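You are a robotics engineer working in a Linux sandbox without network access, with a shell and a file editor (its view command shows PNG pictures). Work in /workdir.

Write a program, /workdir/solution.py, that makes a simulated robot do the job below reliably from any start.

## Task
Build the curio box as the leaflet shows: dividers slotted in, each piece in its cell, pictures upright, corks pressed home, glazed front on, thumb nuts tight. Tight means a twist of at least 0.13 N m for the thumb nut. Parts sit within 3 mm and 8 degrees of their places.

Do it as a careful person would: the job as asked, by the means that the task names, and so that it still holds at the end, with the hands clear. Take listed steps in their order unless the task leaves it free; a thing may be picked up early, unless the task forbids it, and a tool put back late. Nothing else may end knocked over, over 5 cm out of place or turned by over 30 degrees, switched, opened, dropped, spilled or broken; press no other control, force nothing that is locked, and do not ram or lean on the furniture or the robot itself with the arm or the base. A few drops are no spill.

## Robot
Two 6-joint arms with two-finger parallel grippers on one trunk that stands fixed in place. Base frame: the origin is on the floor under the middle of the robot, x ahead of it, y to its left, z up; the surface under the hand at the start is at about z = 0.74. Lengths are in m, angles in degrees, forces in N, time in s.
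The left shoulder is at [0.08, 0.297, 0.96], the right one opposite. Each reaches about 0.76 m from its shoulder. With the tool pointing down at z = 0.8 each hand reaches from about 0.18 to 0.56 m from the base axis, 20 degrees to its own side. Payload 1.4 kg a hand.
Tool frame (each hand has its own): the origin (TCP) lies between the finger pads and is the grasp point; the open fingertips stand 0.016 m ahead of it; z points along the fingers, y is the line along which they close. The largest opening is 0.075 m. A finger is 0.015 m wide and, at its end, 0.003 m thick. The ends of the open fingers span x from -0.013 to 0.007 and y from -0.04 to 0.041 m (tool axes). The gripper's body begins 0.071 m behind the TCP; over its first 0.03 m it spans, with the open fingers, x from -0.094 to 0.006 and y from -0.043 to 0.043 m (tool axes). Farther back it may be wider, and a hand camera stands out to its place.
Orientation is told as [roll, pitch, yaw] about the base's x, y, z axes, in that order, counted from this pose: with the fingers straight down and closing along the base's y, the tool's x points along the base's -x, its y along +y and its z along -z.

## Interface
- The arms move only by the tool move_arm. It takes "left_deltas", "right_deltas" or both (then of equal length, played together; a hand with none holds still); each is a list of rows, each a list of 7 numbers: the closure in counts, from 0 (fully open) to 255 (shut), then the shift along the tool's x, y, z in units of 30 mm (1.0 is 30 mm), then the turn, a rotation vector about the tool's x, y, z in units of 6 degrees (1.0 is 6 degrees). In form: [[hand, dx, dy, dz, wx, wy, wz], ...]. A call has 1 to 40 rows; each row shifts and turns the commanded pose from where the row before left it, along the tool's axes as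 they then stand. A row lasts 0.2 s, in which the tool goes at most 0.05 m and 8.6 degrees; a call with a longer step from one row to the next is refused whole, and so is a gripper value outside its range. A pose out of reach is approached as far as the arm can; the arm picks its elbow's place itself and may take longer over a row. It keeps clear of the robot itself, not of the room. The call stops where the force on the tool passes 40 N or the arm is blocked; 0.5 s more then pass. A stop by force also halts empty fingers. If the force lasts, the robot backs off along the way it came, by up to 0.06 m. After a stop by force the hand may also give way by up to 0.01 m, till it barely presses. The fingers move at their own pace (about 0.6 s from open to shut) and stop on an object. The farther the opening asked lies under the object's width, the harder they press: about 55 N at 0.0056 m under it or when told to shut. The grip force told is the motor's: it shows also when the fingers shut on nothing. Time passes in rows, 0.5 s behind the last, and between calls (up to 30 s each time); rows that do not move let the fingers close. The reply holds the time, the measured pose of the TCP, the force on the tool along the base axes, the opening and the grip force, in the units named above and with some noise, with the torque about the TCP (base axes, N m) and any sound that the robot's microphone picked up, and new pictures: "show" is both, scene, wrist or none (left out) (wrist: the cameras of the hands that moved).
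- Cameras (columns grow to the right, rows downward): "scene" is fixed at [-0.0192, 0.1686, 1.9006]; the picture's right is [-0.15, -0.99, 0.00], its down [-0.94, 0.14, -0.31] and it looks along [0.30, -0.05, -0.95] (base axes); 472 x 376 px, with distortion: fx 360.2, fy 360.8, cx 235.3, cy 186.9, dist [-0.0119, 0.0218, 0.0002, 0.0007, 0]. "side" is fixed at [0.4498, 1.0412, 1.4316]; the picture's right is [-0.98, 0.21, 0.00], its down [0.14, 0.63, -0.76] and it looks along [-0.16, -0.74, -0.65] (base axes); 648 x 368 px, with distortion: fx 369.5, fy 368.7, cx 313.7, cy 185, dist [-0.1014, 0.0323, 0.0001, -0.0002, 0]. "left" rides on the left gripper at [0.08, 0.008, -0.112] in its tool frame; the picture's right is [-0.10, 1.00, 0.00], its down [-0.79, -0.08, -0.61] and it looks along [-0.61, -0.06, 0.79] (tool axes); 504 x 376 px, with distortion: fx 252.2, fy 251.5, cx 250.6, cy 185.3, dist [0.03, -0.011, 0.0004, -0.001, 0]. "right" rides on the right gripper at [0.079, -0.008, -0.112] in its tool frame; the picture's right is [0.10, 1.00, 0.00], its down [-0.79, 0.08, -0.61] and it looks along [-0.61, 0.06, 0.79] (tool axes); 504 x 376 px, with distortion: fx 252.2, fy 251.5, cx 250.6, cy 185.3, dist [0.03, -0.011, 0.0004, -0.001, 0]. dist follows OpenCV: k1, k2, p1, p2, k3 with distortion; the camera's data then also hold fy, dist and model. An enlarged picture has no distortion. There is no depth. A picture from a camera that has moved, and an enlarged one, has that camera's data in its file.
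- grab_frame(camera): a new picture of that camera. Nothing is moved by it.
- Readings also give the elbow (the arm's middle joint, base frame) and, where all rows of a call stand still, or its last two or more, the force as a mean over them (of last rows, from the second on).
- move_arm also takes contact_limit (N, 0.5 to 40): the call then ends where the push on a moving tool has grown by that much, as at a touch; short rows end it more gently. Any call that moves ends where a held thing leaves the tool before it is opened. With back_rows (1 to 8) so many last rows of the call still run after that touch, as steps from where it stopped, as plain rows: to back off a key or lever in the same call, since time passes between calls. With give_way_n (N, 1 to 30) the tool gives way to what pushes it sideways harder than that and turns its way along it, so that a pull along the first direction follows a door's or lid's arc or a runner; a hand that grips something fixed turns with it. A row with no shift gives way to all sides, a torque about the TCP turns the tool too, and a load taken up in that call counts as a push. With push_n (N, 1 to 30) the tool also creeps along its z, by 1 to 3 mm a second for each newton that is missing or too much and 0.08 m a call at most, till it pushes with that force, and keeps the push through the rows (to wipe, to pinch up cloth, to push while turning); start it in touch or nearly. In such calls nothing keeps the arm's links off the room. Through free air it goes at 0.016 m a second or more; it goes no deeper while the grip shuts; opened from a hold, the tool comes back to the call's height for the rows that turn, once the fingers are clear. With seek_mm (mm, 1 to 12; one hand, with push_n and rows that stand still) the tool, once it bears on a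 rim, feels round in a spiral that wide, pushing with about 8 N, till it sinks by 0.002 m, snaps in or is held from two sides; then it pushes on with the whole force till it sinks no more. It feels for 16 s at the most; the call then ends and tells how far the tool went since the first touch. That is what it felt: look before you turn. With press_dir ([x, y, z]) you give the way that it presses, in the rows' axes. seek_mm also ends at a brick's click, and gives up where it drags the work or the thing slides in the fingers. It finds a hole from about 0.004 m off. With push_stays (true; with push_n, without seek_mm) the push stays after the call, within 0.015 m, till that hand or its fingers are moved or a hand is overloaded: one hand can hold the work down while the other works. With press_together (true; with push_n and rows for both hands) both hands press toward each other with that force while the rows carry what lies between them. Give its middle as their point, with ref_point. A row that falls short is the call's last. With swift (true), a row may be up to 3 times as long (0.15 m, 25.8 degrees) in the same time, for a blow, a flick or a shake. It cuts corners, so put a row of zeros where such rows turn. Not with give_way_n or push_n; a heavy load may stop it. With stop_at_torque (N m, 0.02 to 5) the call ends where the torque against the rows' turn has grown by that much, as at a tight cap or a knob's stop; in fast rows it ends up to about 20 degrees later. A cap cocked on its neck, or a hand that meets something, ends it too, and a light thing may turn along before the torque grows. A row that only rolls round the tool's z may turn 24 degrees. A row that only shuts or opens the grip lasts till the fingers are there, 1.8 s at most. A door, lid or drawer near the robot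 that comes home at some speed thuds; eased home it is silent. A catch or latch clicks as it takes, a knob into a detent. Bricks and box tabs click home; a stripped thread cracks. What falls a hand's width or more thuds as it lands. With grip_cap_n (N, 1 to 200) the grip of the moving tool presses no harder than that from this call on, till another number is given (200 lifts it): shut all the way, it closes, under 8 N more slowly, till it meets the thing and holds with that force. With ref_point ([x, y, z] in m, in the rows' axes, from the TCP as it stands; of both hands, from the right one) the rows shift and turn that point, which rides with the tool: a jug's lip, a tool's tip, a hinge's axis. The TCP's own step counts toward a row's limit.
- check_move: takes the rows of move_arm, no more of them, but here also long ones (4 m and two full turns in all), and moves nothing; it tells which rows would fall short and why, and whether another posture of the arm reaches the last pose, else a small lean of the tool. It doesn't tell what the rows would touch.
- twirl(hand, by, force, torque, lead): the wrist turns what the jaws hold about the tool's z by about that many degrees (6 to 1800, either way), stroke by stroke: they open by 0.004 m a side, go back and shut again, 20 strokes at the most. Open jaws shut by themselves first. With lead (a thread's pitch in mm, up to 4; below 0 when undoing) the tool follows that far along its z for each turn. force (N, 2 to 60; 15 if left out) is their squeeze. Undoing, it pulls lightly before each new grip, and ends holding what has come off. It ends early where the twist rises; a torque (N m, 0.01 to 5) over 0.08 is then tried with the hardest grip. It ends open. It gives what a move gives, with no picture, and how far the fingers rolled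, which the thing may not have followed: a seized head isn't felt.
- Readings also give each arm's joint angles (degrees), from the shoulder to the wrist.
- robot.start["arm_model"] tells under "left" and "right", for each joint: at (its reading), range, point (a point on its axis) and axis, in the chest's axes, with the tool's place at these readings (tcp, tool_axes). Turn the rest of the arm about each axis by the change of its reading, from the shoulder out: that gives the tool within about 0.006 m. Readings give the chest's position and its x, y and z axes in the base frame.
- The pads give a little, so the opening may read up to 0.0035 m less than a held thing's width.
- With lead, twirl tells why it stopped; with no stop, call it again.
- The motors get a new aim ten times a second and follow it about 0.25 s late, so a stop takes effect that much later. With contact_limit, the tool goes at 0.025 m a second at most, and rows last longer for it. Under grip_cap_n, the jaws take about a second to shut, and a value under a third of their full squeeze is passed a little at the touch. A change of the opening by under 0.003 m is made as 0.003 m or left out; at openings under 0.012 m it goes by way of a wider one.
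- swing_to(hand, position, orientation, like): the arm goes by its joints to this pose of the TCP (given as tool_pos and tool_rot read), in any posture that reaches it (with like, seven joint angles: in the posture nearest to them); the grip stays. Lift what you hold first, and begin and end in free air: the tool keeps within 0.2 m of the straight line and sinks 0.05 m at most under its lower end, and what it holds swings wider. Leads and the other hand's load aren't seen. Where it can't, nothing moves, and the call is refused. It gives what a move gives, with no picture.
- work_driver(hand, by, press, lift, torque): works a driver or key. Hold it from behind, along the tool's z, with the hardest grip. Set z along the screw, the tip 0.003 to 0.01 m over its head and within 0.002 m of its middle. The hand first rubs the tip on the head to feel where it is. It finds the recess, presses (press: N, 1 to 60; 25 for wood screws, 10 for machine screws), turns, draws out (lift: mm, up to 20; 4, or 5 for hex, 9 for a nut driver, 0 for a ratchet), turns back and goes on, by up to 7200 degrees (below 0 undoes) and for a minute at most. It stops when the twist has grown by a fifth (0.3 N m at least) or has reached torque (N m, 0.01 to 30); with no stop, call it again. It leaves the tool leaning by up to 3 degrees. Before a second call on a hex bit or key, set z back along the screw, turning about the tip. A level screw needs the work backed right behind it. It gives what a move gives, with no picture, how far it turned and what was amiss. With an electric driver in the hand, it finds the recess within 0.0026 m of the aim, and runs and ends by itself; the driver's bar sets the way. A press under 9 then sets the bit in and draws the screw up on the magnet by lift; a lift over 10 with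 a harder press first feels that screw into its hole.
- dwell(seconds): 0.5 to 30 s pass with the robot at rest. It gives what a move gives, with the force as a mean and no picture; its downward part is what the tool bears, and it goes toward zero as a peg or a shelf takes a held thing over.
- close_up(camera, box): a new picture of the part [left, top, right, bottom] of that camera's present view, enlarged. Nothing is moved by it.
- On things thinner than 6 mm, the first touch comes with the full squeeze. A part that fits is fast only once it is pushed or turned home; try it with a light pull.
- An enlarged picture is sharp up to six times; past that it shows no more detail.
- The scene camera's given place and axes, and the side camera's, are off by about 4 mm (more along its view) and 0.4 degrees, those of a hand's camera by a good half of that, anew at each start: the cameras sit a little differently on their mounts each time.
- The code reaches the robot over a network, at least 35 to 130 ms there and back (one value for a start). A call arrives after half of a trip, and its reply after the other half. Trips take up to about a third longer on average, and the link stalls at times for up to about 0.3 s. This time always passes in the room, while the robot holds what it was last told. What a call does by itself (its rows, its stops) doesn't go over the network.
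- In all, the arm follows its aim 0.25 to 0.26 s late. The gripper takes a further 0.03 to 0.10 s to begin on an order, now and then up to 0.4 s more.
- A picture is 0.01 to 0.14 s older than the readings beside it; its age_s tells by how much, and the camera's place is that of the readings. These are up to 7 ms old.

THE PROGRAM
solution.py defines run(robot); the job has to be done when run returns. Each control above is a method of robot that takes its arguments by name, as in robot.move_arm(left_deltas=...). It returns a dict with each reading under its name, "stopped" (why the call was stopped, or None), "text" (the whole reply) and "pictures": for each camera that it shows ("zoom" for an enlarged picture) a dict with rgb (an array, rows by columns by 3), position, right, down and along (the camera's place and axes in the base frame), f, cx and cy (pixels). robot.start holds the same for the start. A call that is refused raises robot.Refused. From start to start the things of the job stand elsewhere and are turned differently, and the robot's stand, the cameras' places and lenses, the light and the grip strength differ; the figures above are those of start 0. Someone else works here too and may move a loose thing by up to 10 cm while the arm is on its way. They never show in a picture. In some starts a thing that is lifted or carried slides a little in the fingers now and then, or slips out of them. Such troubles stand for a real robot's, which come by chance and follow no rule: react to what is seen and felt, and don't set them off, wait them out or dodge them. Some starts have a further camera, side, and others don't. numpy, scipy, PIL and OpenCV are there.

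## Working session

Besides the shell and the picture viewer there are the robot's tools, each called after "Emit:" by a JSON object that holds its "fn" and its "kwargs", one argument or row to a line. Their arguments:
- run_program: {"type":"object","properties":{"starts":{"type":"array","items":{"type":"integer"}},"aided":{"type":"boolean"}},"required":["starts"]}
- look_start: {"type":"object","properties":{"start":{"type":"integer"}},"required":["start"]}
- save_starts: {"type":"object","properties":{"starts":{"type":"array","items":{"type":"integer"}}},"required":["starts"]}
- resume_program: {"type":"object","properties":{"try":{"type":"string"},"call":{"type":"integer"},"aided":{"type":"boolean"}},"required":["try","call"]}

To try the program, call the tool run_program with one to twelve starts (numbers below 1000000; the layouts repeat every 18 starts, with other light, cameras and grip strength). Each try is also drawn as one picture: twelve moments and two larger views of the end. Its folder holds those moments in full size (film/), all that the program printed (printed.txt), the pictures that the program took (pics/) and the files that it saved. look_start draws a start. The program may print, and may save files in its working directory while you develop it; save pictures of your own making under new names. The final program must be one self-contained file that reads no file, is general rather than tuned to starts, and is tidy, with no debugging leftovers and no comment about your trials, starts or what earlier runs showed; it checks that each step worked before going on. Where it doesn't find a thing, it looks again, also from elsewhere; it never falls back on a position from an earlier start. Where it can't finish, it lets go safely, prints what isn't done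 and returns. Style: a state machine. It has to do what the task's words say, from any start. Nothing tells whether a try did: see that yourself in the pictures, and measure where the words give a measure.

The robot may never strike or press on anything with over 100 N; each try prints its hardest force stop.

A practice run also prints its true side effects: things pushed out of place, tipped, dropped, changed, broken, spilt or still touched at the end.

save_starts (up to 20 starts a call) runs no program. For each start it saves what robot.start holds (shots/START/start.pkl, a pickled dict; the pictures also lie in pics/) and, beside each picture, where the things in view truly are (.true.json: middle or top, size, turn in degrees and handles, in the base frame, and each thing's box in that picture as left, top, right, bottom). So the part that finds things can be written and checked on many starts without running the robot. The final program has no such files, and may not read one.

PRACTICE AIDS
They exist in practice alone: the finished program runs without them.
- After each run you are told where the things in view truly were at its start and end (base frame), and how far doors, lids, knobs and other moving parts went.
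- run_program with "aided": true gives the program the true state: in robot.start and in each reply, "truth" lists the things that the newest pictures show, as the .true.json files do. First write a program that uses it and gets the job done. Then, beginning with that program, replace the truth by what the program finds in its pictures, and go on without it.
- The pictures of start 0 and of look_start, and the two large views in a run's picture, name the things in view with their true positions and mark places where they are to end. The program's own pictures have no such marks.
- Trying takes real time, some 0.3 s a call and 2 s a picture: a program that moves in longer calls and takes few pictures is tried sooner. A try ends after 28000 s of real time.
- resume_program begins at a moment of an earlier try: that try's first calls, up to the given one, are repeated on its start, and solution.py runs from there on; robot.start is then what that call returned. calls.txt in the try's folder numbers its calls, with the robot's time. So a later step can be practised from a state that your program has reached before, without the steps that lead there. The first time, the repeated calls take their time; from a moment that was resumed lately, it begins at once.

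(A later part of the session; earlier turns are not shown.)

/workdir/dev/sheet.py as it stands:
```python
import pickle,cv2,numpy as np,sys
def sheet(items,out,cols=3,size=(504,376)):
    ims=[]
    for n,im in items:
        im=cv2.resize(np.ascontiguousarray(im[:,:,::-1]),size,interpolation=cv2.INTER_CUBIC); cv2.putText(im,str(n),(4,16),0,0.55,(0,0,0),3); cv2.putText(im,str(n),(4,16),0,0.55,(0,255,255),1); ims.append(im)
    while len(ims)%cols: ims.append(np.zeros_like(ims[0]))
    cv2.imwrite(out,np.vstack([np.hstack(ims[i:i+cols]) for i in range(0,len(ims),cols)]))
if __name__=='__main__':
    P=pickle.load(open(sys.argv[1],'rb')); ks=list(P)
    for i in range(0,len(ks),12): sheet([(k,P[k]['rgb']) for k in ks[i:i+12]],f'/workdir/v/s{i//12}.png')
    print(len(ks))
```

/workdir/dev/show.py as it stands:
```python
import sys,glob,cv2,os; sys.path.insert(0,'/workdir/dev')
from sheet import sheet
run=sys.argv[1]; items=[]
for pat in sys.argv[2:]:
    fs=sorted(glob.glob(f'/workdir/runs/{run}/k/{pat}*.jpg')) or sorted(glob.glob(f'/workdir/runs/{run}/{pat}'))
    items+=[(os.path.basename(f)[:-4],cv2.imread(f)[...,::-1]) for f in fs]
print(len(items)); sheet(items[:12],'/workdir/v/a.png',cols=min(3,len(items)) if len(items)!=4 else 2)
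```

Emit:
{"fn": "resume_program", "kwargs": {
  "try": "051_start73",
  "call": 880,
  "aided": true
}}

```text
start 73: the program ran to its end; ended at 925 s after 12 calls; force stops 0; side effects: none; picture: runs/053_start73/film.png
truly, at the start (base frame, m): black curio case middle [0.492, 0.011, 0.769], turned -91.0 degrees; long divider middle [0.685, -0.329, 0.762], turned -99.0 degrees; short divider middle [0.664, -0.245, 0.762], turned -99.0 degrees; short divider middle [0.64, -0.403, 0.762], turned -99.0 degrees; short divider middle [0.618, -0.318, 0.762], turned -99.0 degrees; red pigment jar middle [0.36, -0.479, 0.751], turned 126.0 degrees; blue pigment jar middle [0.368, 0.02, 0.751], turned -31.0 degrees; green pigment jar middle [0.337, -0.392, 0.751], turned 176.0 degrees; red cotton reel middle [0.518, -0.185, 0.755], turned 83.0 degrees; black cotton reel middle [0.354, -0.227, 0.755], turned -13.0 degrees; fish picture block middle [0.465, -0.174, 0.753], turned 86.0 degrees; bee picture block middle [0.499, -0.348, 0.753], turned -162.0 degrees; watch picture block middle [0.42, -0.24, 0.753], turned -70.0 degrees; glazed front middle [0.434, 0.337, 0.753], turned -87.0 degrees; cork stopper middle [0.518, -0.278, 0.748], turned -124.0 degrees; cork stopper middle [0.41, -0.358, 0.748], turned 156.0 degrees
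truly, at the end (base frame, m): black curio case middle [0.492, 0.011, 0.769], turned -91.0 degrees; long divider middle [0.493, 0.011, 0.764], turned -91.0 degrees; short divider middle [0.492, -0.053, 0.764], turned 179.0 degrees; short divider middle [0.493, 0.011, 0.764], turned 179.0 degrees; short divider middle [0.493, 0.075, 0.764], turned 179.0 degrees; red pigment jar middle [0.461, 0.044, 0.758], turned 156.0 degrees; blue pigment jar middle [0.527, 0.107, 0.758], turned 29.0 degrees; green pigment jar middle [0.524, -0.085, 0.758], turned -170.0 degrees; red cotton reel middle [0.524, -0.021, 0.761], turned 68.0 degrees; black cotton reel middle [0.459, -0.084, 0.761], turned -30.0 degrees; fish picture block middle [0.46, -0.02, 0.759], turned -91.0 degrees; bee picture block middle [0.525, 0.043, 0.759], turned -90.0 degrees; watch picture block middle [0.462, 0.107, 0.759], turned -91.0 degrees; glazed front middle [0.493, 0.011, 0.796], turned 89.0 degrees; cork stopper middle [0.461, 0.044, 0.772], turned -81.0 degrees; cork stopper middle [0.524, -0.085, 0.772], turned -162.0 degrees
The curio box is built.
```

```bash
cd /workdir && cut -c1-200 runs/053_start73/log.txt | head -40; python3 dev/show.py 053_start73 '*check'
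```

```text
== check glazed front call 880 t 905 cpu 1 mem 103
  offset 0.57 237 [0.3 0.8 -0.3 | -0.1 -0.2 -0.0] (0.87 111)
  true ([-0.0 1.0 56.0] tilt 0 yaw -180.00 (0.78 0.81) case [-0.4 -0.5 0.0 | 0.0 0.0 -0.3])
  offset 0.52 267 [-0.1 0.8 -0.1 | -0.0 0.0 -0.1] (0.74 423)
  true ([-0.0 1.0 56.0] tilt 0 yaw -180.00 (0.78 0.81) case [-0.4 -0.5 0.0 | 0.0 0.0 -0.3])
    kept k/0888_check
  offset 0.50 254 [-0.1 0.6 -0.3 | -0.0 -0.1 -0.1] (0.70 348)
  true ([-0.0 1.0 56.0] tilt 0 yaw -180.00 (0.78 0.81) case [-0.4 -0.5 0.0 | 0.0 0.0 -0.3])
  offset 0.52 260 [-0.1 0.7 0.1 | 0.1 -0.0 -0.1] (0.73 339)
  true ([-0.0 1.0 56.0] tilt 0 yaw -180.00 (0.78 0.81) case [-0.4 -0.5 0.0 | 0.0 0.0 -0.3])
== choose glazed front call 891 t 920 cpu 3 mem 115
== finish glazed front call 891 t 920 cpu 3 mem 115
4
```

```bash
cd /workdir && echo '{"max": 120}' > dev/config.json && cat dev/build.sh && bash dev/build.sh && wc -l src/*.py solution.py && python3 dev/names.py | grep -v "unused local"; grep -c '#D' solution.py; cat dev/hooks.py
```

```text
#!/bin/bash
cd /workdir; cat src/p*.py dev/hooks.py > dev/lib.py
cat dev/lib.py "$@" > solution.py
python3 -m py_compile solution.py
   191 src/p1_geometry.py
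   326 src/p2_vision.py
   113 src/p3_models.py
   257 src/p4_arm.py
   129 src/p5_space.py
   245 src/p6_parts.py
   186 src/p7_survey.py
   319 src/p8_bench.py
   184 src/p9_insert.py
    93 src/pa_fasten.py
   475 src/pb_job.py
  2625 solution.py
  5143 total
unused globals ['run']
attrs? ['RUSAGE_SELF', '_asdict', '_replace', 'as_euler', 'as_rotvec', 'equations', 'format_exc', 'from_matrix', 'getrusage', 'grab_frame', 'group', 'lru_cache', 'move_arm', 'process_time', 'query', 'read', 'ru_maxrss', 'suppress', 'swing_to', 'vertices']
unused methods []
62


# ---- development hooks (never in the final program)
import os, re, pickle, time, traceback, json, resource
np.set_printoptions(precision=1, suppress=True, linewidth=400)
DEV = dict(log=None, n=0, t=0.0, kept=0, truth={}, job=None, state='')
def _fmt(a):
    if isinstance(a, np.ndarray) and a.shape == (4, 4):
        v = untwist(a); return '[' + ' '.join(f'{x:.1f}' for x in v[:3] / MM) + ' | ' + ' '.join(f'{x:.1f}' for x in v[3:] / DEG) + ']'
    if isinstance(a, np.ndarray):
        return '[' + ' '.join(f'{x:.1f}' for x in a.ravel()) + ']'
    if isinstance(a, (float, np.floating)): return f'{a:.2f}'
    if isinstance(a, (tuple, list)): return '(' + ' '.join(map(_fmt, a)) + ')'
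    if isinstance(a, dict): return '{' + ', '.join(f'{k}: {_fmt(v)}' for k, v in a.items()) + '}'
    return str(a)
def note(*a):
    if DEV['log'] is None: DEV['log'] = open('log.txt', 'w', 1)
    print(' '.join(map(_fmt, a)), file=DEV['log'])
def keep(tag, picture, fit=None, scenery=None, when=True):
    if not (when or CONFIG.get('all')) or DEV['kept'] > CONFIG.get('max', 250): return
    os.makedirs('k', exist_ok=True); DEV['kept'] += 1; name = f"k/{DEV['n']:04d}_{tag}"
    im = np.ascontiguousarray(picture.rgb).copy()
    if fit is not None:
        for view in fit.views:
            if view.picture is picture:
                for u, w in zip(picture.pixels(apply(fit.pose, view.points)), getattr(view, 'weight', np.zeros(len(view.points)))):
                    cv2.circle(im, (int(round(u[0] * 8)), int(round(u[1] * 8))), 7, (255, 0, 0) if w > .3 else (0, 0, 255), -1, cv2.LINE_AA, 3)
    cv2.imwrite(name + '.jpg', im[..., ::-1], [cv2.IMWRITE_JPEG_QUALITY, 88])
    job = DEV['job']; d = dict(rgb=cv2.imencode('.png', picture.rgb)[1], pose=picture.pose, told=picture.told, focal=picture.focal, centre=picture.centre,
             job=snapshot(job), fit=fit and dict(pose=fit.pose, start=fit.start, axes=fit.axes, score=fit.score), scenery=[b[0] for b in scenery or ()], truth=DEV['truth'])
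    pickle.dump(d, open(name + '.pkl', 'wb'))
    if when: note('    kept', name)
def true_of(name, near):
    kind = name.split()[-1]; first = name.split()[0]; out = []
    for key, things in DEV['truth'].items():
        if kind in key and (first in key or kind == 'front'): out += things
    case = DEV['truth'].get('black curio case')
    if not out or not case or near is None: return None
    t = min(out, key=lambda t: norm(np.array(t['centre'][:2]) - near[:2, 3])); job = DEV['job']
    yaw = case[0]['yaw'] * DEG; yaw += np.pi * round(wrap(yaw_of(job.bench.case) - yaw) / np.pi)
    C = on_table(*case[0]['centre'][:2], yaw)
    return apply(inv(C), t['centre']) / MM, 'tilt', t.get('tilt'), 'yaw', wrap(t['yaw'] * DEG - yaw) / DEG, t.get('foot_top_z'), 'case', inv(job.bench.case) @ C
def true_at(name, near, robot):
    robot.grab_frame(camera=DEV['job'].route.arm.side); kind = name.split()[-1]; first = name.split()[0]
    out = [t for key, things in DEV['truth'].items() if kind in key and first in key for t in things]
    if not out: return None
    t = min(out, key=lambda t: norm(np.array(t['centre'][:2]) - near[:2, 3])); return np.array(t['centre']) / MM, t.get('tilt'), t['yaw']
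def true_rack(robot):
    robot.grab_frame(camera=DEV['job'].route.arm.side)
    return [(np.array(t['centre']) / MM - [0, 0, 740], t.get('tilt')) for key, things in DEV['truth'].items() if 'divider' in key or 'rack' in key for t in things if t['centre'][1] < -.05]
class Logged:
    def __init__(s, r):
        s.r = r; s.start = r.start; s.Refused = r.Refused; s.see(r.start)
        if r.start['time'] > 0: s.start = {**pickle.load(open('/workdir/shots/0/start.pkl', 'rb')), 'time': r.start['time']}
    def see(s, reply):
        DEV['t'] = reply.get('time', DEV['t']); T = {}
        for t in reply.get('truth') or []: T.setdefault(t['name'], []).append(t)
        DEV['truth'] = {**DEV['truth'], **T}
        for line in (reply.get('text') or '').split('\n') if 'time' in reply and DEV['n'] else ():
            if line and not line.startswith(('left_', 'right_', 'chest', 'time:', 'picture', 'truth', 'Picture', 'stops so far')) and 'allow a turn' not in line: note('    TEXT', DEV['n'], line[:260])
    def __getattr__(s, k):
        f = getattr(s.r, k)
        def g(**kw):
            DEV['n'] += 1; reply = f(**kw); s.see(reply)
            for side in SIDES:
                if side + '_deltas' in kw and k == 'move_arm':
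                    if 'calls' not in DEV: DEV['calls'] = open('moves.txt', 'w', 1)
                    arm = DEV['job'] and DEV['job'].arms[side == 'right']; rows = kw[side + '_deltas']; p = np.array(reply[side + '_tool_pos'])
                    print(DEV['n'], side[0], len(rows), f"c{rows[-1][0]:.0f}", kw.get('grip_cap_n', ''), 'p', _fmt(p / MM - [0, 0, 740]), 'lag', arm and _fmt((arm.command[:3, 3] - p) / MM + 1e-9), 'q', _fmt(np.array(reply[side + '_joint angles'])),
                          'F', _fmt(np.array(reply[side + '_ft_force'])), f"w {reply[side + '_width'] / MM:.1f} {reply[side + '_finger_force']}", file=DEV['calls'])
            return reply
        return g
def snapshot(job):
    b = job.bench; r = job.route
    return dict(n=DEV['n'], cal=dict(job.calibration.__dict__), bench={k: v for k, v in b.__dict__.items() if k not in ('robot', 'parts')},
                parts=[{k: v for k, v in p.__dict__.items() if k in PART_KEYS} for p in b.parts],
                arms=[{k: v for k, v in a.__dict__.items() if k not in ('robot', 'calibration', 'reply')} for a in job.arms],
                job={k: v for k, v in job.__dict__.items() if isinstance(v, (bool, int, float, np.ndarray, type(None))) and k != 'route'},
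                part=b.parts.index(job.part), route=r and {**r._asdict(), 'arm': job.arms.index(r.arm)}, state=DEV['state'])
PART_KEYS = ('pose', 'placed', 'done', 'tries', 'goal')
def restore(job, d):
    job.calibration.__dict__.update(d['cal']); job.bench.__dict__.update(d['bench']); job.__dict__.update(d['job'])
    for p, v in zip(job.bench.parts, d['parts']): p.__dict__.update(v)
    for a, v in zip(job.arms, d['arms']): a.__dict__.update(v)
    job.part = job.bench.parts[d['part']]; job.route = d['route'] and Route(**{**d['route'], 'arm': job.arms[d['route']['arm']]})
try: CONFIG = json.load(open('/workdir/dev/config.json'))
except Exception: CONFIG = {}
def start_number():
    m = re.search(r'start(\d+)', os.getcwd()); return m.group(1) if m else ''
def resumed(job, state):
    DEV['job'] = job
    if CONFIG.get('exec'): exec(open(CONFIG['exec']).read(), globals())
    if job.robot.start['time'] > 0:
        d = pickle.load(open(CONFIG['resume'], 'rb')); restore(job, d); DEV['n'] = d['n']; state = getattr(job, d['state'])
        for p in job.bench.parts: p.tries = 0
    return state
def entered(job, state):
    DEV['state'] = state.__name__; only = CONFIG.get('only', {}).get(start_number()) or CONFIG.get('only', {}).get('all')
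    if only and state == job.choose:
        for p in job.bench.parts:
            if not any(w in p.name for w in only): p.done = True
    note(f"== {state.__name__} {job.part.name} call {DEV['n']} t {DEV['t']:.0f} cpu {time.process_time():.0f} mem {resource.getrusage(resource.RUSAGE_SELF).ru_maxrss // 1024}")
    os.makedirs('ck', exist_ok=True); pickle.dump(snapshot(job), open(f"ck/{DEV['n']:04d}_{state.__name__}.pkl", 'wb'))
    if DEV['t'] > CONFIG.get('until', 1e9) and state != job.finish: raise SystemExit
def crashed(job):
    note('CRASH', traceback.format_exc()); print('CRASH', traceback.format_exc()[-300:]); DEV['crashes'] = DEV.get('crashes', 0) + 1
    return job.recover if DEV['crashes'] < 2 else None
```

Emit:
{"fn": "run_program", "kwargs": {
  "starts": [1999,2002,2007,2015,2003,2010,2014,2005,1998,2000,2001,2004],
  "aided": true
}}

```text
start 1999: the program ran to its end; ended at 2494 s after 2232 calls; force stops 0; side effects: none; picture: runs/054_start1999/film.png
truly, at the start (base frame, m): black curio case middle [0.492, 0.011, 0.769], turned -91.0 degrees; long divider middle [0.685, -0.329, 0.762], turned -99.0 degrees; short divider middle [0.664, -0.245, 0.762], turned -99.0 degrees; short divider middle [0.64, -0.403, 0.762], turned -99.0 degrees; short divider middle [0.618, -0.318, 0.762], turned -99.0 degrees; red pigment jar middle [0.36, -0.479, 0.751], turned 126.0 degrees; blue pigment jar middle [0.368, 0.02, 0.751], turned -31.0 degrees; green pigment jar middle [0.337, -0.392, 0.751], turned 176.0 degrees; red cotton reel middle [0.518, -0.185, 0.755], turned 83.0 degrees; black cotton reel middle [0.354, -0.227, 0.755], turned -13.0 degrees; fish picture block middle [0.465, -0.174, 0.753], turned 86.0 degrees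; bee picture block middle [0.499, -0.348, 0.753], turned -162.0 degrees; watch picture block middle [0.42, -0.24, 0.753], turned -70.0 degrees; glazed front middle [0.434, 0.337, 0.753], turned -87.0 degrees; cork stopper middle [0.518, -0.278, 0.748], turned -124.0 degrees; cork stopper middle [0.41, -0.358, 0.748], turned 156.0 degrees
truly, at the end (base frame, m): black curio case middle [0.485, 0.01, 0.769], turned -90.0 degrees; long divider middle [0.485, 0.011, 0.764], turned -90.0 degrees; short divider middle [0.485, -0.054, 0.764], turned -180.0 degrees; short divider middle [0.485, 0.01, 0.764], turned -180.0 degrees; short divider middle [0.485, 0.074, 0.764], turned -180.0 degrees; red pigment jar middle [0.454, 0.043, 0.758], turned 157.0 degrees; blue pigment jar middle [0.518, 0.106, 0.758], turned 30.0 degrees; green pigment jar middle [0.517, -0.085, 0.758], turned -169.0 degrees; red cotton reel middle [0.517, -0.021, 0.761], turned 83.0 degrees; black cotton reel middle [0.453, -0.085, 0.761], turned -27.0 degrees; fish picture block middle [0.452, -0.022, 0.759], turned -90.0 degrees; bee picture block middle [0.517, 0.043, 0.759], turned -90.0 degrees; watch picture block middle [0.454, 0.106, 0.759], turned -90.0 degrees; glazed front middle [0.486, 0.011, 0.796], turned 90.0 degrees; cork stopper middle [0.454, 0.043, 0.772], turned -82.0 degrees; cork stopper middle [0.517, -0.085, 0.772], turned -161.0 degrees
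The curio box is built.

start 2002: the program ran to its end; ended at 425 s after 425 calls; force stops 0; side effects: none; picture: runs/054_start2002/film.png
truly, at the start (base frame, m): black curio case middle [0.522, 0.135, 0.769], turned -89.0 degrees; long divider middle [0.713, -0.172, 0.762], turned -83.0 degrees; short divider middle [0.669, -0.097, 0.762], turned -83.0 degrees; short divider middle [0.689, -0.256, 0.762], turned -83.0 degrees; short divider middle [0.645, -0.181, 0.762], turned -83.0 degrees; red pigment jar middle [0.411, 0.155, 0.751], turned 84.0 degrees; blue pigment jar middle [0.357, -0.145, 0.751], turned 59.0 degrees; green pigment jar middle [0.551, -0.33, 0.751], turned -77.0 degrees; red cotton reel middle [0.403, -0.264, 0.755], turned -17.0 degrees; black cotton reel middle [0.539, -0.231, 0.755], turned -162.0 degrees; fish picture block middle [0.496, -0.063, 0.753], turned -65.0 degrees; bee picture block middle [0.786, -0.137, 0.753], turned 161.0 degrees; watch picture block middle [0.494, -0.152, 0.753], turned 55.0 degrees; glazed front middle [0.478, 0.522, 0.753], turned -91.0 degrees; cork stopper middle [0.559, -0.184, 0.748], turned -151.0 degrees; cork stopper middle [0.4, -0.058, 0.748], turned 110.0 degrees
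truly, at the end (base frame, m): black curio case middle [0.522, 0.135, 0.769], turned -89.0 degrees; long divider middle [0.522, 0.135, 0.764], turned -89.0 degrees; short divider middle [0.704, -0.106, 0.762], turned -118.0 degrees; short divider middle [0.522, 0.135, 0.764], turned -179.0 degrees; short divider middle [0.521, 0.199, 0.764], turned -179.0 degrees; red pigment jar middle [0.411, 0.155, 0.751], turned 84.0 degrees; blue pigment jar middle [0.357, -0.145, 0.751], turned 59.0 degrees; green pigment jar middle [0.551, -0.33, 0.751], turned -77.0 degrees; red cotton reel middle [0.403, -0.264, 0.755], turned -17.0 degrees; black cotton reel middle [0.539, -0.231, 0.755], turned -162.0 degrees; fish picture block middle [0.496, -0.063, 0.753], turned -65.0 degrees; bee picture block middle [0.786, -0.137, 0.753], turned 161.0 degrees; watch picture block middle [0.494, -0.152, 0.753], turned 55.0 degrees; glazed front middle [0.478, 0.522, 0.753], turned -91.0 degrees; cork stopper middle [0.559, -0.184, 0.748], turned -151.0 degrees; cork stopper middle [0.4, -0.058, 0.748], turned 110.0 degrees
short divider: it is out of reach
short divider: it is out of reach
short divider: it is out of reach
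short divider: it is out of reach
short divider: it is out of reach
short divider: it is out of reach
short divider: it is out of reach
Not done: short divider, blue jar, red jar, green jar, cork, cork, cork, red reel, black reel, watch block, bee block, fish block, glazed front, thumb nut, thumb nut, thumb nut, thumb nut

start 2007: the program ran to its end; ended at 1738 s after 1416 calls; force stops 0; side effects: curio block watch on the floor; picture: runs/054_start2007/film.png
truly, at the start (base frame, m): black curio case middle [0.481, 0.041, 0.769], turned -93.0 degrees; long divider middle [0.67, -0.317, 0.762], turned -82.0 degrees; short divider middle [0.626, -0.243, 0.762], turned -82.0 degrees; short divider middle [0.647, -0.401, 0.762], turned -82.0 degrees; short divider middle [0.603, -0.326, 0.762], turned -82.0 degrees; red pigment jar middle [0.435, -0.22, 0.751], turned 112.0 degrees; blue pigment jar middle [0.375, -0.282, 0.751], turned -143.0 degrees; green pigment jar middle [0.38, -0.457, 0.751], turned 46.0 degrees; red cotton reel middle [0.319, -0.386, 0.755], turned 46.0 degrees; black cotton reel middle [0.516, -0.352, 0.755], turned -49.0 degrees; fish picture block middle [0.356, -0.158, 0.753], turned -43.0 degrees; bee picture block middle [0.382, -0.372, 0.753], turned -117.0 degrees; watch picture block middle [0.353, -0.075, 0.753], turned 0.0 degrees; glazed front middle [0.44, 0.357, 0.753], turned -94.0 degrees; cork stopper middle [0.484, -0.188, 0.748], turned 72.0 degrees; cork stopper middle [0.354, 0.002, 0.748], turned -158.0 degrees
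truly, at the end (base frame, m): black curio case middle [0.327, 0.055, 0.769], turned -62.0 degrees; long divider middle [0.673, -0.331, 0.771], turned -117.0 degrees; short divider middle [0.717, -0.277, 0.763], turned -127.0 degrees; short divider middle [0.62, -0.402, 0.763], turned -127.0 degrees; short divider middle [0.642, -0.319, 0.762], turned -127.0 degrees; red pigment jar middle [0.435, -0.22, 0.751], turned 112.0 degrees; blue pigment jar middle [0.375, -0.282, 0.751], turned -143.0 degrees; green pigment jar middle [0.38, -0.457, 0.751], turned 46.0 degrees; red cotton reel middle [0.319, -0.386, 0.755], turned 46.0 degrees; black cotton reel middle [0.516, -0.352, 0.755], turned -49.0 degrees; fish picture block middle [0.356, -0.158, 0.753], turned -43.0 degrees; bee picture block middle [0.382, -0.372, 0.753], turned -117.0 degrees; watch picture block middle [0.528, -0.18, 0.015], turned -157.0 degrees; glazed front middle [0.44, 0.357, 0.753], turned -94.0 degrees; cork stopper middle [0.484, -0.188, 0.748], turned 72.0 degrees; cork stopper middle [0.163, -0.004, 0.058], turned -5.0 degrees
long divider: the hand's camera doesn't show the case where it was
long divider: the right arm stopped: stopped in row 8 (right hand): the arm was blocked; the commanded pose is now the measured one
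long divider: it doesn't go in
long divider: it doesn't go in
long divider: it doesn't go in
long divider: it doesn't go in
long divider: it doesn't go in
long divider: it doesn't go in
long divider: it doesn't go in
long divider: it doesn't go in
long divider: it doesn't go in
long divider: it doesn't go in
long divider: it doesn't go in
long divider: it doesn't go in
long divider: it doesn't go in
long divider: it doesn't go in
long divider: it doesn't go in
long divider: it doesn't go in
long divider: it doesn't go in
long divider: it doesn't go in
long divider: it doesn't go in
Not done: long divider, short divider, short divider, short divider, blue jar, red jar, green jar, cork, cork, cork, red reel, black reel, watch block, bee block, fish block, glazed front, thumb nut, thumb nut, thumb nut, thumb nut

start 2015: the program ran to its end; ended at 2722 s after 2404 calls; force stops 0; side effects: none; picture: runs/054_start2015/film.png
truly, at the start (base frame, m): black curio case middle [0.48, 0.125, 0.769], turned -89.0 degrees; long divider middle [0.651, -0.195, 0.762], turned -90.0 degrees; short divider middle [0.617, -0.115, 0.762], turned -90.0 degrees; short divider middle [0.617, -0.275, 0.762], turned -90.0 degrees; short divider middle [0.583, -0.195, 0.762], turned -90.0 degrees; red pigment jar middle [0.371, -0.031, 0.751], turned 69.0 degrees; blue pigment jar middle [0.366, -0.106, 0.751], turned -175.0 degrees; green pigment jar middle [0.365, 0.03, 0.751], turned 134.0 degrees; red cotton reel middle [0.4, -0.214, 0.755], turned -140.0 degrees; black cotton reel middle [0.48, -0.343, 0.755], turned 164.0 degrees; fish picture block middle [0.716, -0.329, 0.753], turned -158.0 degrees; bee picture block middle [0.454, -0.275, 0.753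], turned -103.0 degrees; watch picture block middle [0.755, -0.119, 0.753], turned 147.0 degrees; glazed front middle [0.417, 0.466, 0.753], turned -86.0 degrees; cork stopper middle [0.351, 0.091, 0.748], turned 147.0 degrees; cork stopper middle [0.338, -0.239, 0.748], turned -5.0 degrees
truly, at the end (base frame, m): black curio case middle [0.478, 0.127, 0.769], turned -90.0 degrees; long divider middle [0.478, 0.128, 0.764], turned -90.0 degrees; short divider middle [0.479, 0.064, 0.764], turned -180.0 degrees; short divider middle [0.478, 0.127, 0.764], turned -179.0 degrees; short divider middle [0.478, 0.191, 0.764], turned -179.0 degrees; red pigment jar middle [0.446, 0.16, 0.758], turned 129.0 degrees; blue pigment jar middle [0.509, 0.224, 0.758], turned -115.0 degrees; green pigment jar middle [0.511, 0.032, 0.758], turned 165.0 degrees; red cotton reel middle [0.511, 0.096, 0.761], turned -66.0 degrees; black cotton reel middle [0.447, 0.032, 0.761], turned -151.0 degrees; fish picture block middle [0.447, 0.096, 0.759], turned -89.0 degrees; bee picture block middle [0.51, 0.16, 0.759], turned -90.0 degrees; watch picture block middle [0.445, 0.224, 0.759], turned -89.0 degrees; glazed front middle [0.478, 0.128, 0.796], turned 91.0 degrees; cork stopper middle [0.509, 0.224, 0.772], turned 177.0 degrees; cork stopper middle [0.511, 0.032, 0.772], turned -28.0 degrees
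The curio box is built.

start 2003: the program ran to its end; ended at 2685 s after 2486 calls; force stops 0; side effects: none; picture: runs/054_start2003/film.png
truly, at the start (base frame, m): black curio case middle [0.498, 0.091, 0.769], turned -90.0 degrees; long divider middle [0.642, -0.26, 0.762], turned -89.0 degrees; short divider middle [0.606, -0.181, 0.762], turned -89.0 degrees; short divider middle [0.609, -0.341, 0.762], turned -89.0 degrees; short divider middle [0.574, -0.261, 0.762], turned -89.0 degrees; red pigment jar middle [0.461, -0.345, 0.751], turned 47.0 degrees; blue pigment jar middle [0.362, 0.075, 0.751], turned 46.0 degrees; green pigment jar middle [0.751, -0.175, 0.751], turned -155.0 degrees; red cotton reel middle [0.39, -0.249, 0.755], turned 129.0 degrees; black cotton reel middle [0.362, -0.371, 0.755], turned -178.0 degrees; fish picture block middle [0.359, -0.009, 0.753], turned 78.0 degrees; bee picture block middle [0.7, -0.367, 0.753], turned -109.0 degrees; watch picture block middle [0.467, -0.428, 0.753], turned -23.0 degrees; glazed front middle [0.431, 0.418, 0.753], turned -91.0 degrees; cork stopper middle [0.444, -0.096, 0.748], turned -72.0 degrees; cork stopper middle [0.384, -0.316, 0.748], turned -100.0 degrees
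truly, at the end (base frame, m): black curio case middle [0.523, 0.143, 0.769], turned -90.0 degrees; long divider middle [0.523, 0.143, 0.764], turned -90.0 degrees; short divider middle [0.522, 0.079, 0.764], turned -180.0 degrees; short divider middle [0.522, 0.142, 0.764], turned -180.0 degrees; short divider middle [0.522, 0.206, 0.764], turned -180.0 degrees; red pigment jar middle [0.491, 0.174, 0.758], turned -176.0 degrees; blue pigment jar middle [0.555, 0.239, 0.758], turned 90.0 degrees; green pigment jar middle [0.555, 0.047, 0.758], turned -126.0 degrees; red cotton reel middle [0.555, 0.111, 0.761], turned 174.0 degrees; black cotton reel middle [0.49, 0.047, 0.761], turned -90.0 degrees; fish picture block middle [0.491, 0.11, 0.759], turned -90.0 degrees; bee picture block middle [0.555, 0.174, 0.759], turned -90.0 degrees; watch picture block middle [0.491, 0.238, 0.759], turned -90.0 degrees; glazed front middle [0.522, 0.143, 0.796], turned 90.0 degrees; cork stopper middle [0.555, 0.239, 0.772], turned -28.0 degrees; cork stopper middle [0.555, 0.047, 0.772], turned -23.0 degrees
cork: the right arm stopped: stopped in row 9 (right hand): the arm was blocked (hand on something outside); the commanded pose is now the measured one
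cork: it hasn't gone home
bee block: the hand's camera doesn't show the case where it was
The curio box is built.

start 2010: the program ran to its end; ended at 2566 s after 2395 calls; force stops 0; side effects: none; picture: runs/054_start2010/film.png
truly, at the start (base frame, m): black curio case middle [0.482, 0.132, 0.769], turned -93.0 degrees; long divider middle [0.66, -0.22, 0.762], turned -88.0 degrees; short divider middle [0.624, -0.141, 0.762], turned -88.0 degrees; short divider middle [0.629, -0.301, 0.762], turned -88.0 degrees; short divider middle [0.593, -0.222, 0.762], turned -88.0 degrees; red pigment jar middle [0.416, -0.267, 0.751], turned 21.0 degrees; blue pigment jar middle [0.342, 0.013, 0.751], turned 167.0 degrees; green pigment jar middle [0.401, -0.187, 0.751], turned -118.0 degrees; red cotton reel middle [0.445, -0.322, 0.755], turned -151.0 degrees; black cotton reel middle [0.528, -0.104, 0.755], turned 174.0 degrees; fish picture block middle [0.353, -0.093, 0.753], turned -146.0 degrees; bee picture block middle [0.755, -0.198, 0.753], turned -73.0 degrees; watch picture block middle [0.417, -0.386, 0.753], turned 102.0 degrees; glazed front middle [0.423, 0.454, 0.753], turned -88.0 degrees; cork stopper middle [0.355, 0.11, 0.748], turned -152.0 degrees; cork stopper middle [0.351, -0.216, 0.748], turned -36.0 degrees
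truly, at the end (base frame, m): black curio case middle [0.478, 0.134, 0.769], turned -93.0 degrees; long divider middle [0.478, 0.134, 0.764], turned -93.0 degrees; short divider middle [0.475, 0.071, 0.764], turned 177.0 degrees; short divider middle [0.478, 0.134, 0.764], turned 177.0 degrees; short divider middle [0.482, 0.198, 0.764], turned 177.0 degrees; red pigment jar middle [0.449, 0.168, 0.758], turned 47.0 degrees; blue pigment jar middle [0.516, 0.228, 0.758], turned -138.0 degrees; green pigment jar middle [0.506, 0.038, 0.758], turned 178.0 degrees; red cotton reel middle [0.509, 0.101, 0.761], turned 161.0 degrees; black cotton reel middle [0.441, 0.04, 0.761], turned -129.0 degrees; fish picture block middle [0.445, 0.104, 0.759], turned -93.0 degrees; bee picture block middle [0.512, 0.165, 0.759], turned -93.0 degrees; watch picture block middle [0.452, 0.231, 0.759], turned -93.0 degrees; glazed front middle [0.478, 0.135, 0.796], turned 87.0 degrees; cork stopper middle [0.516, 0.228, 0.772], turned -125.0 degrees; cork stopper middle [0.506, 0.038, 0.772], turned -66.0 degrees
The curio box is built.

start 2014: the program ran to its end; ended at 2809 s after 2526 calls; force stops 0; side effects: none; picture: runs/054_start2014/film.png
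truly, at the start (base frame, m): black curio case middle [0.485, 0.021, 0.769], turned -84.0 degrees; long divider middle [0.642, -0.321, 0.762], turned -89.0 degrees; short divider middle [0.607, -0.242, 0.762], turned -89.0 degrees; short divider middle [0.609, -0.402, 0.762], turned -89.0 degrees; short divider middle [0.574, -0.322, 0.762], turned -89.0 degrees; red pigment jar middle [0.501, -0.167, 0.751], turned -129.0 degrees; blue pigment jar middle [0.753, -0.404, 0.751], turned 83.0 degrees; green pigment jar middle [0.437, -0.294, 0.751], turned -27.0 degrees; red cotton reel middle [0.418, -0.225, 0.755], turned -122.0 degrees; black cotton reel middle [0.389, -0.337, 0.755], turned -178.0 degrees; fish picture block middle [0.365, -0.052, 0.753], turned 10.0 degrees; bee picture block middle [0.751, -0.232, 0.753], turned -161.0 degrees; watch picture block middle [0.414, -0.399, 0.753], turned -118.0 degrees; glazed front middle [0.44, 0.349, 0.753], turned -86.0 degrees; cork stopper middle [0.362, 0.105, 0.748], turned 36.0 degrees; cork stopper middle [0.37, -0.108, 0.748], turned 19.0 degrees
truly, at the end (base frame, m): black curio case middle [0.479, 0.019, 0.769], turned -84.0 degrees; long divider middle [0.479, 0.02, 0.764], turned 96.0 degrees; short divider middle [0.48, 0.02, 0.764], turned 6.0 degrees; short divider middle [0.486, -0.044, 0.764], turned 6.0 degrees; short divider middle [0.473, 0.083, 0.764], turned 6.0 degrees; red pigment jar middle [0.445, 0.049, 0.758], turned -93.0 degrees; blue pigment jar middle [0.502, 0.119, 0.758], turned -165.0 degrees; green pigment jar middle [0.522, -0.072, 0.758], turned -23.0 degrees; red cotton reel middle [0.514, -0.009, 0.761], turned -131.0 degrees; black cotton reel middle [0.458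, -0.079, 0.761], turned -172.0 degrees; fish picture block middle [0.451, -0.015, 0.759], turned -84.0 degrees; bee picture block middle [0.508, 0.055, 0.759], turned -84.0 degrees; watch picture block middle [0.438, 0.112, 0.759], turned -84.0 degrees; glazed front middle [0.48, 0.02, 0.796], turned 96.0 degrees; cork stopper middle [0.502, 0.119, 0.772], turned 25.0 degrees; cork stopper middle [0.445, 0.049, 0.772], turned 9.0 degrees
The curio box is built.

start 2005: the program ran to its end; ended at 3362 s after 2996 calls; force stops 0; side effects: none; picture: runs/054_start2005/film.png
truly, at the start (base frame, m): black curio case middle [0.479, 0.217, 0.769], turned -95.0 degrees; long divider middle [0.655, -0.14, 0.762], turned -90.0 degrees; short divider middle [0.621, -0.06, 0.762], turned -90.0 degrees; short divider middle [0.622, -0.22, 0.762], turned -90.0 degrees; short divider middle [0.587, -0.14, 0.762], turned -90.0 degrees; red pigment jar middle [0.365, -0.069, 0.751], turned 28.0 degrees; blue pigment jar middle [0.346, -0.127, 0.751], turned 101.0 degrees; green pigment jar middle [0.44, -0.015, 0.751], turned -49.0 degrees; red cotton reel middle [0.358, -0.227, 0.755], turned 104.0 degrees; black cotton reel middle [0.341, -0.177, 0.755], turned 132.0 degrees; fish picture block middle [0.518, -0.024, 0.753], turned -41.0 degrees; bee picture block middle [0.423, -0.16, 0.753], turned 23.0 degrees; watch picture block middle [0.414, -0.299, 0.753], turned 20.0 degrees; glazed front middle [0.421, 0.538, 0.753], turned -84.0 degrees; cork stopper middle [0.513, -0.255, 0.748], turned 47.0 degrees; cork stopper middle [0.351, 0.342, 0.748], turned 38.0 degrees
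truly, at the end (base frame, m): black curio case middle [0.473, 0.216, 0.769], turned -98.0 degrees; long divider middle [0.473, 0.217, 0.764], turned -98.0 degrees; short divider middle [0.465, 0.153, 0.764], turned 172.0 degrees; short divider middle [0.473, 0.217, 0.764], turned 172.0 degrees; short divider middle [0.481, 0.28, 0.764], turned 172.0 degrees; red pigment jar middle [0.447, 0.253, 0.758], turned 80.0 degrees; blue pigment jar middle [0.518, 0.308, 0.758], turned 154.0 degrees; green pigment jar middle [0.493, 0.118, 0.758], turned -10.0 degrees; red cotton reel middle [0.501, 0.181, 0.761], turned 170.0 degrees; black cotton reel middle [0.429, 0.126, 0.761], turned -161.0 degrees; fish picture block middle [0.438, 0.189, 0.759], turned -97.0 degrees; bee picture block middle [0.51, 0.245, 0.759], turned -97.0 degrees; watch picture block middle [0.455, 0.316, 0.759], turned -97.0 degrees; glazed front middle [0.474, 0.217, 0.796], turned 83.0 degrees; cork stopper middle [0.493, 0.118, 0.772], turned 137.0 degrees; cork stopper middle [0.518, 0.308, 0.772], turned 29.0 degrees
thumb nut: it isn't seen on its stud
thumb nut: it doesn't go in
thumb nut: it doesn't go in
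thumb nut: it doesn't go in
thumb nut: it doesn't go in
thumb nut: it doesn't go in
thumb nut: it doesn't go in
thumb nut: it doesn't go in
thumb nut: it doesn't go in
thumb nut: it doesn't go in
thumb nut: it doesn't go in
Not done: thumb nut, thumb nut, thumb nut

start 1998: the program ran to its end; ended at 2272 s after 2070 calls; force stops 0; side effects: none; picture: runs/054_start1998/film.png
truly, at the start (base frame, m): black curio case middle [0.34, 0.237, 0.769], turned -96.0 degrees; long divider middle [0.501, -0.095, 0.762], turned -90.0 degrees; short divider middle [0.467, -0.015, 0.762], turned -90.0 degrees; short divider middle [0.467, -0.175, 0.762], turned -90.0 degrees; short divider middle [0.433, -0.095, 0.762], turned -90.0 degrees; red pigment jar middle [0.199, 0.138, 0.751], turned -116.0 degrees; blue pigment jar middle [0.271, -0.177, 0.751], turned -17.0 degrees; green pigment jar middle [0.293, -0.305, 0.751], turned -122.0 degrees; red cotton reel middle [0.189, 0.007, 0.755], turned 137.0 degrees; black cotton reel middle [0.343, -0.164, 0.755], turned -175.0 degrees; fish picture block middle [0.322, 0.033, 0.753], turned -164.0 degrees; bee picture block middle [0.585, -0.002, 0.753], turned 110.0 degrees; watch picture block middle [0.367, -0.059, 0.753], turned -81.0 degrees; glazed front middle [0.285, 0.56, 0.753], turned -90.0 degrees; cork stopper middle [0.211, 0.083, 0.748], turned -7.0 degrees; cork stopper middle [0.204, 0.272, 0.748], turned 49.0 degrees
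truly, at the end (base frame, m): black curio case middle [0.326, 0.246, 0.769], turned -97.0 degrees; long divider middle [0.326, 0.246, 0.764], turned -97.0 degrees; short divider middle [0.334, 0.31, 0.764], turned -7.0 degrees; short divider middle [0.318, 0.182, 0.764], turned 173.0 degrees; short divider middle [0.326, 0.246, 0.764], turned -7.0 degrees; red pigment jar middle [0.298, 0.282, 0.758], turned -48.0 degrees; blue pigment jar middle [0.37, 0.338, 0.758], turned 50.0 degrees; red cotton reel middle [0.354, 0.211, 0.761], turned 175.0 degrees; black cotton reel middle [0.282, 0.155, 0.761], turned -121.0 degrees; fish picture block middle [0.291, 0.219, 0.759], turned -97.0 degrees; bee picture block middle [0.362, 0.274, 0.759], turned -97.0 degrees; watch picture block middle [0.305, 0.345, 0.759], turned -97.0 degrees; glazed front middle [0.327, 0.247, 0.796], turned 83.0 degrees; cork stopper middle [0.298, 0.282, 0.772], turned 15.0 degrees; cork stopper middle [0.347, 0.147, 0.772], turned 27.0 degrees; cork stopper middle [0.37, 0.338, 0.772], turned 86.0 degrees
The curio box is built.

start 2000: the program ran to its end; ended at 2319 s after 2102 calls; force stops 0; side effects: none; picture: runs/054_start2000/film.png
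truly, at the start (base frame, m): black curio case middle [0.401, 0.146, 0.769], turned -90.0 degrees; long divider middle [0.551, -0.195, 0.762], turned -90.0 degrees; short divider middle [0.517, -0.115, 0.762], turned -90.0 degrees; short divider middle [0.517, -0.275, 0.762], turned -90.0 degrees; short divider middle [0.483, -0.195, 0.762], turned -90.0 degrees; red pigment jar middle [0.262, 0.016, 0.751], turned -115.0 degrees; blue pigment jar middle [0.617, -0.306, 0.751], turned 141.0 degrees; green pigment jar middle [0.261, -0.293, 0.751], turned -92.0 degrees; red cotton reel middle [0.322, -0.086, 0.755], turned -12.0 degrees; black cotton reel middle [0.238, -0.227, 0.755], turned -1.0 degrees; fish picture block middle [0.386, -0.096, 0.753], turned -7.0 degrees; bee picture block middle [0.635, -0.077, 0.753], turned -47.0 degrees; watch picture block middle [0.418, -0.369, 0.753], turned -19.0 degrees; glazed front middle [0.33, 0.453, 0.753], turned -89.0 degrees; cork stopper middle [0.332, -0.138, 0.748], turned 33.0 degrees; cork stopper middle [0.431, -0.192, 0.748], turned -149.0 degrees
truly, at the end (base frame, m): black curio case middle [0.4, 0.149, 0.769], turned -89.0 degrees; long divider middle [0.4, 0.149, 0.764], turned -89.0 degrees; short divider middle [0.401, 0.149, 0.764], turned -179.0 degrees; short divider middle [0.401, 0.085, 0.764], turned -179.0 degrees; short divider middle [0.4, 0.213, 0.764], turned 1.0 degrees; red pigment jar middle [0.369, 0.181, 0.758], turned -55.0 degrees; blue pigment jar middle [0.432, 0.246, 0.758], turned -55.0 degrees; green pigment jar middle [0.434, 0.054, 0.758], turned 90.0 degrees; red cotton reel middle [0.433, 0.117, 0.761], turned -73.0 degrees; black cotton reel middle [0.369, 0.053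, 0.761], turned -74.0 degrees; fish picture block middle [0.368, 0.117, 0.759], turned -89.0 degrees; bee picture block middle [0.432, 0.182, 0.759], turned -89.0 degrees; watch picture block middle [0.368, 0.245, 0.759], turned -89.0 degrees; glazed front middle [0.401, 0.149, 0.796], turned 91.0 degrees; cork stopper middle [0.432, 0.246, 0.772], turned 90.0 degrees; cork stopper middle [0.369, 0.181, 0.772], turned -104.0 degrees
The curio box is built.

start 2001: the program ran to its end; ended at 2653 s after 2237 calls; force stops 0; side effects: none; picture: runs/054_start2001/film.png
truly, at the start (base frame, m): black curio case middle [0.453, 0.036, 0.769], turned -97.0 degrees; long divider middle [0.645, -0.341, 0.762], turned -90.0 degrees; short divider middle [0.611, -0.261, 0.762], turned -90.0 degrees; short divider middle [0.611, -0.421, 0.762], turned -90.0 degrees; short divider middle [0.577, -0.342, 0.762], turned -90.0 degrees; red pigment jar middle [0.383, -0.154, 0.751], turned 0.0 degrees; blue pigment jar middle [0.438, -0.166, 0.751], turned -58.0 degrees; green pigment jar middle [0.451, -0.406, 0.751], turned 170.0 degrees; red cotton reel middle [0.497, -0.222, 0.755], turned -67.0 degrees; black cotton reel middle [0.493, -0.154, 0.755], turned 38.0 degrees; fish picture block middle [0.723, -0.283, 0.753], turned -20.0 degrees; bee picture block middle [0.426, -0.33, 0.753], turned 118.0 degrees; watch picture block middle [0.484, -0.348, 0.753], turned -178.0 degrees; glazed front middle [0.426, 0.37, 0.753], turned -92.0 degrees; cork stopper middle [0.386, -0.21, 0.748], turned 67.0 degrees; cork stopper middle [0.328, -0.079, 0.748], turned -18.0 degrees
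truly, at the end (base frame, m): black curio case middle [0.446, 0.042, 0.769], turned -97.0 degrees; long divider middle [0.446, 0.042, 0.764], turned 83.0 degrees; short divider middle [0.446, 0.042, 0.764], turned -7.0 degrees; short divider middle [0.438, -0.021, 0.764], turned -7.0 degrees; short divider middle [0.454, 0.106, 0.764], turned -7.0 degrees; red pigment jar middle [0.419, 0.079, 0.758], turned 53.0 degrees; blue pigment jar middle [0.49, 0.134, 0.758], turned -3.0 degrees; green pigment jar middle [0.466, -0.056, 0.758], turned 178.0 degrees; red cotton reel middle [0.474, 0.007, 0.761], turned -44.0 degrees; black cotton reel middle [0.402, -0.048, 0.761], turned 31.0 degrees; fish picture block middle [0.41, 0.015, 0.759], turned -97.0 degrees; bee picture block middle [0.482, 0.07, 0.759], turned -97.0 degrees; watch picture block middle [0.426, 0.142, 0.759], turned -97.0 degrees; glazed front middle [0.446, 0.043, 0.796], turned 83.0 degrees; cork stopper middle [0.466, -0.056, 0.772], turned 89.0 degrees; cork stopper middle [0.49, 0.134, 0.772], turned 30.0 degrees
cork: the jaws haven't shut on it
The curio box is built.

start 2004: the program ran to its end; ended at 1228 s after 1194 calls; force stops 0; side effects: none; picture: runs/054_start2004/film.png
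truly, at the start (base frame, m): black curio case middle [0.343, 0.214, 0.769], turned -85.0 degrees; long divider middle [0.501, -0.095, 0.762], turned -90.0 degrees; short divider middle [0.467, -0.015, 0.762], turned -90.0 degrees; short divider middle [0.467, -0.175, 0.762], turned -90.0 degrees; short divider middle [0.433, -0.095, 0.762], turned -90.0 degrees; red pigment jar middle [0.377, 0.028, 0.751], turned 142.0 degrees; blue pigment jar middle [0.327, -0.203, 0.751], turned 104.0 degrees; green pigment jar middle [0.327, -0.024, 0.751], turned 175.0 degrees; red cotton reel middle [0.241, -0.226, 0.755], turned -54.0 degrees; black cotton reel middle [0.279, -0.134, 0.755], turned -147.0 degrees; fish picture block middle [0.595, -0.056, 0.753], turned -6.0 degrees; bee picture block middle [0.224, -0.14, 0.753], turned -173.0 degrees; watch picture block middle [0.26, -0.014, 0.753], turned 81.0 degrees; glazed front middle [0.266, 0.565, 0.753], turned -92.0 degrees; cork stopper middle [0.224, 0.138, 0.748], turned 109.0 degrees; cork stopper middle [0.244, 0.035, 0.748], turned 34.0 degrees
truly, at the end (base frame, m): black curio case middle [0.343, 0.214, 0.769], turned -85.0 degrees; long divider middle [0.343, 0.214, 0.764], turned -85.0 degrees; short divider middle [0.339, 0.278, 0.764], turned 5.0 degrees; short divider middle [0.349, 0.15, 0.764], turned -175.0 degrees; short divider middle [0.344, 0.214, 0.764], turned 5.0 degrees; blue pigment jar middle [0.368, 0.312, 0.758], turned -177.0 degrees; green pigment jar middle [0.384, 0.121, 0.758], turned -134.0 degrees; red cotton reel middle [0.379, 0.185, 0.761], turned 55.0 degrees; black cotton reel middle [0.319, 0.116, 0.761], turned -112.0 degrees; fish picture block middle [0.595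, -0.056, 0.753], turned -6.0 degrees; bee picture block middle [0.224, -0.14, 0.753], turned -173.0 degrees; watch picture block middle [0.304, 0.307, 0.759], turned -85.0 degrees; glazed front middle [0.266, 0.565, 0.753], turned -92.0 degrees; cork stopper middle [0.368, 0.312, 0.772], turned 111.0 degrees; cork stopper middle [0.31, 0.243, 0.772], turned 97.0 degrees; cork stopper middle [0.384, 0.121, 0.772], turned -6.0 degrees
bee block: the left arm stopped: it fell short
bee block: the left arm stopped: it fell short
bee block: the left arm stopped: it fell short
bee block: the left arm stopped: it fell short
bee block: the left arm stopped: it fell short
bee block: the left arm stopped: it fell short
bee block: the left arm stopped: it fell short
bee block: the left arm stopped: it fell short
bee block: the left arm stopped: it fell short
bee block: the left arm stopped: it fell short
bee block: the left arm stopped: it fell short
bee block: the left arm stopped: it fell short
bee block: the left arm stopped: it fell short
bee block: the left arm stopped: it fell short
bee block: the left arm stopped: it fell short
bee block: the left arm stopped: it fell short
bee block: the left arm stopped: it fell short
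bee block: the left arm stopped: it fell short
bee block: the left arm stopped: it fell short
bee block: the left arm stopped: it fell short
bee block: the left arm stopped: it fell short
Not done: bee block, fish block, glazed front, thumb nut, thumb nut, thumb nut, thumb nut
```

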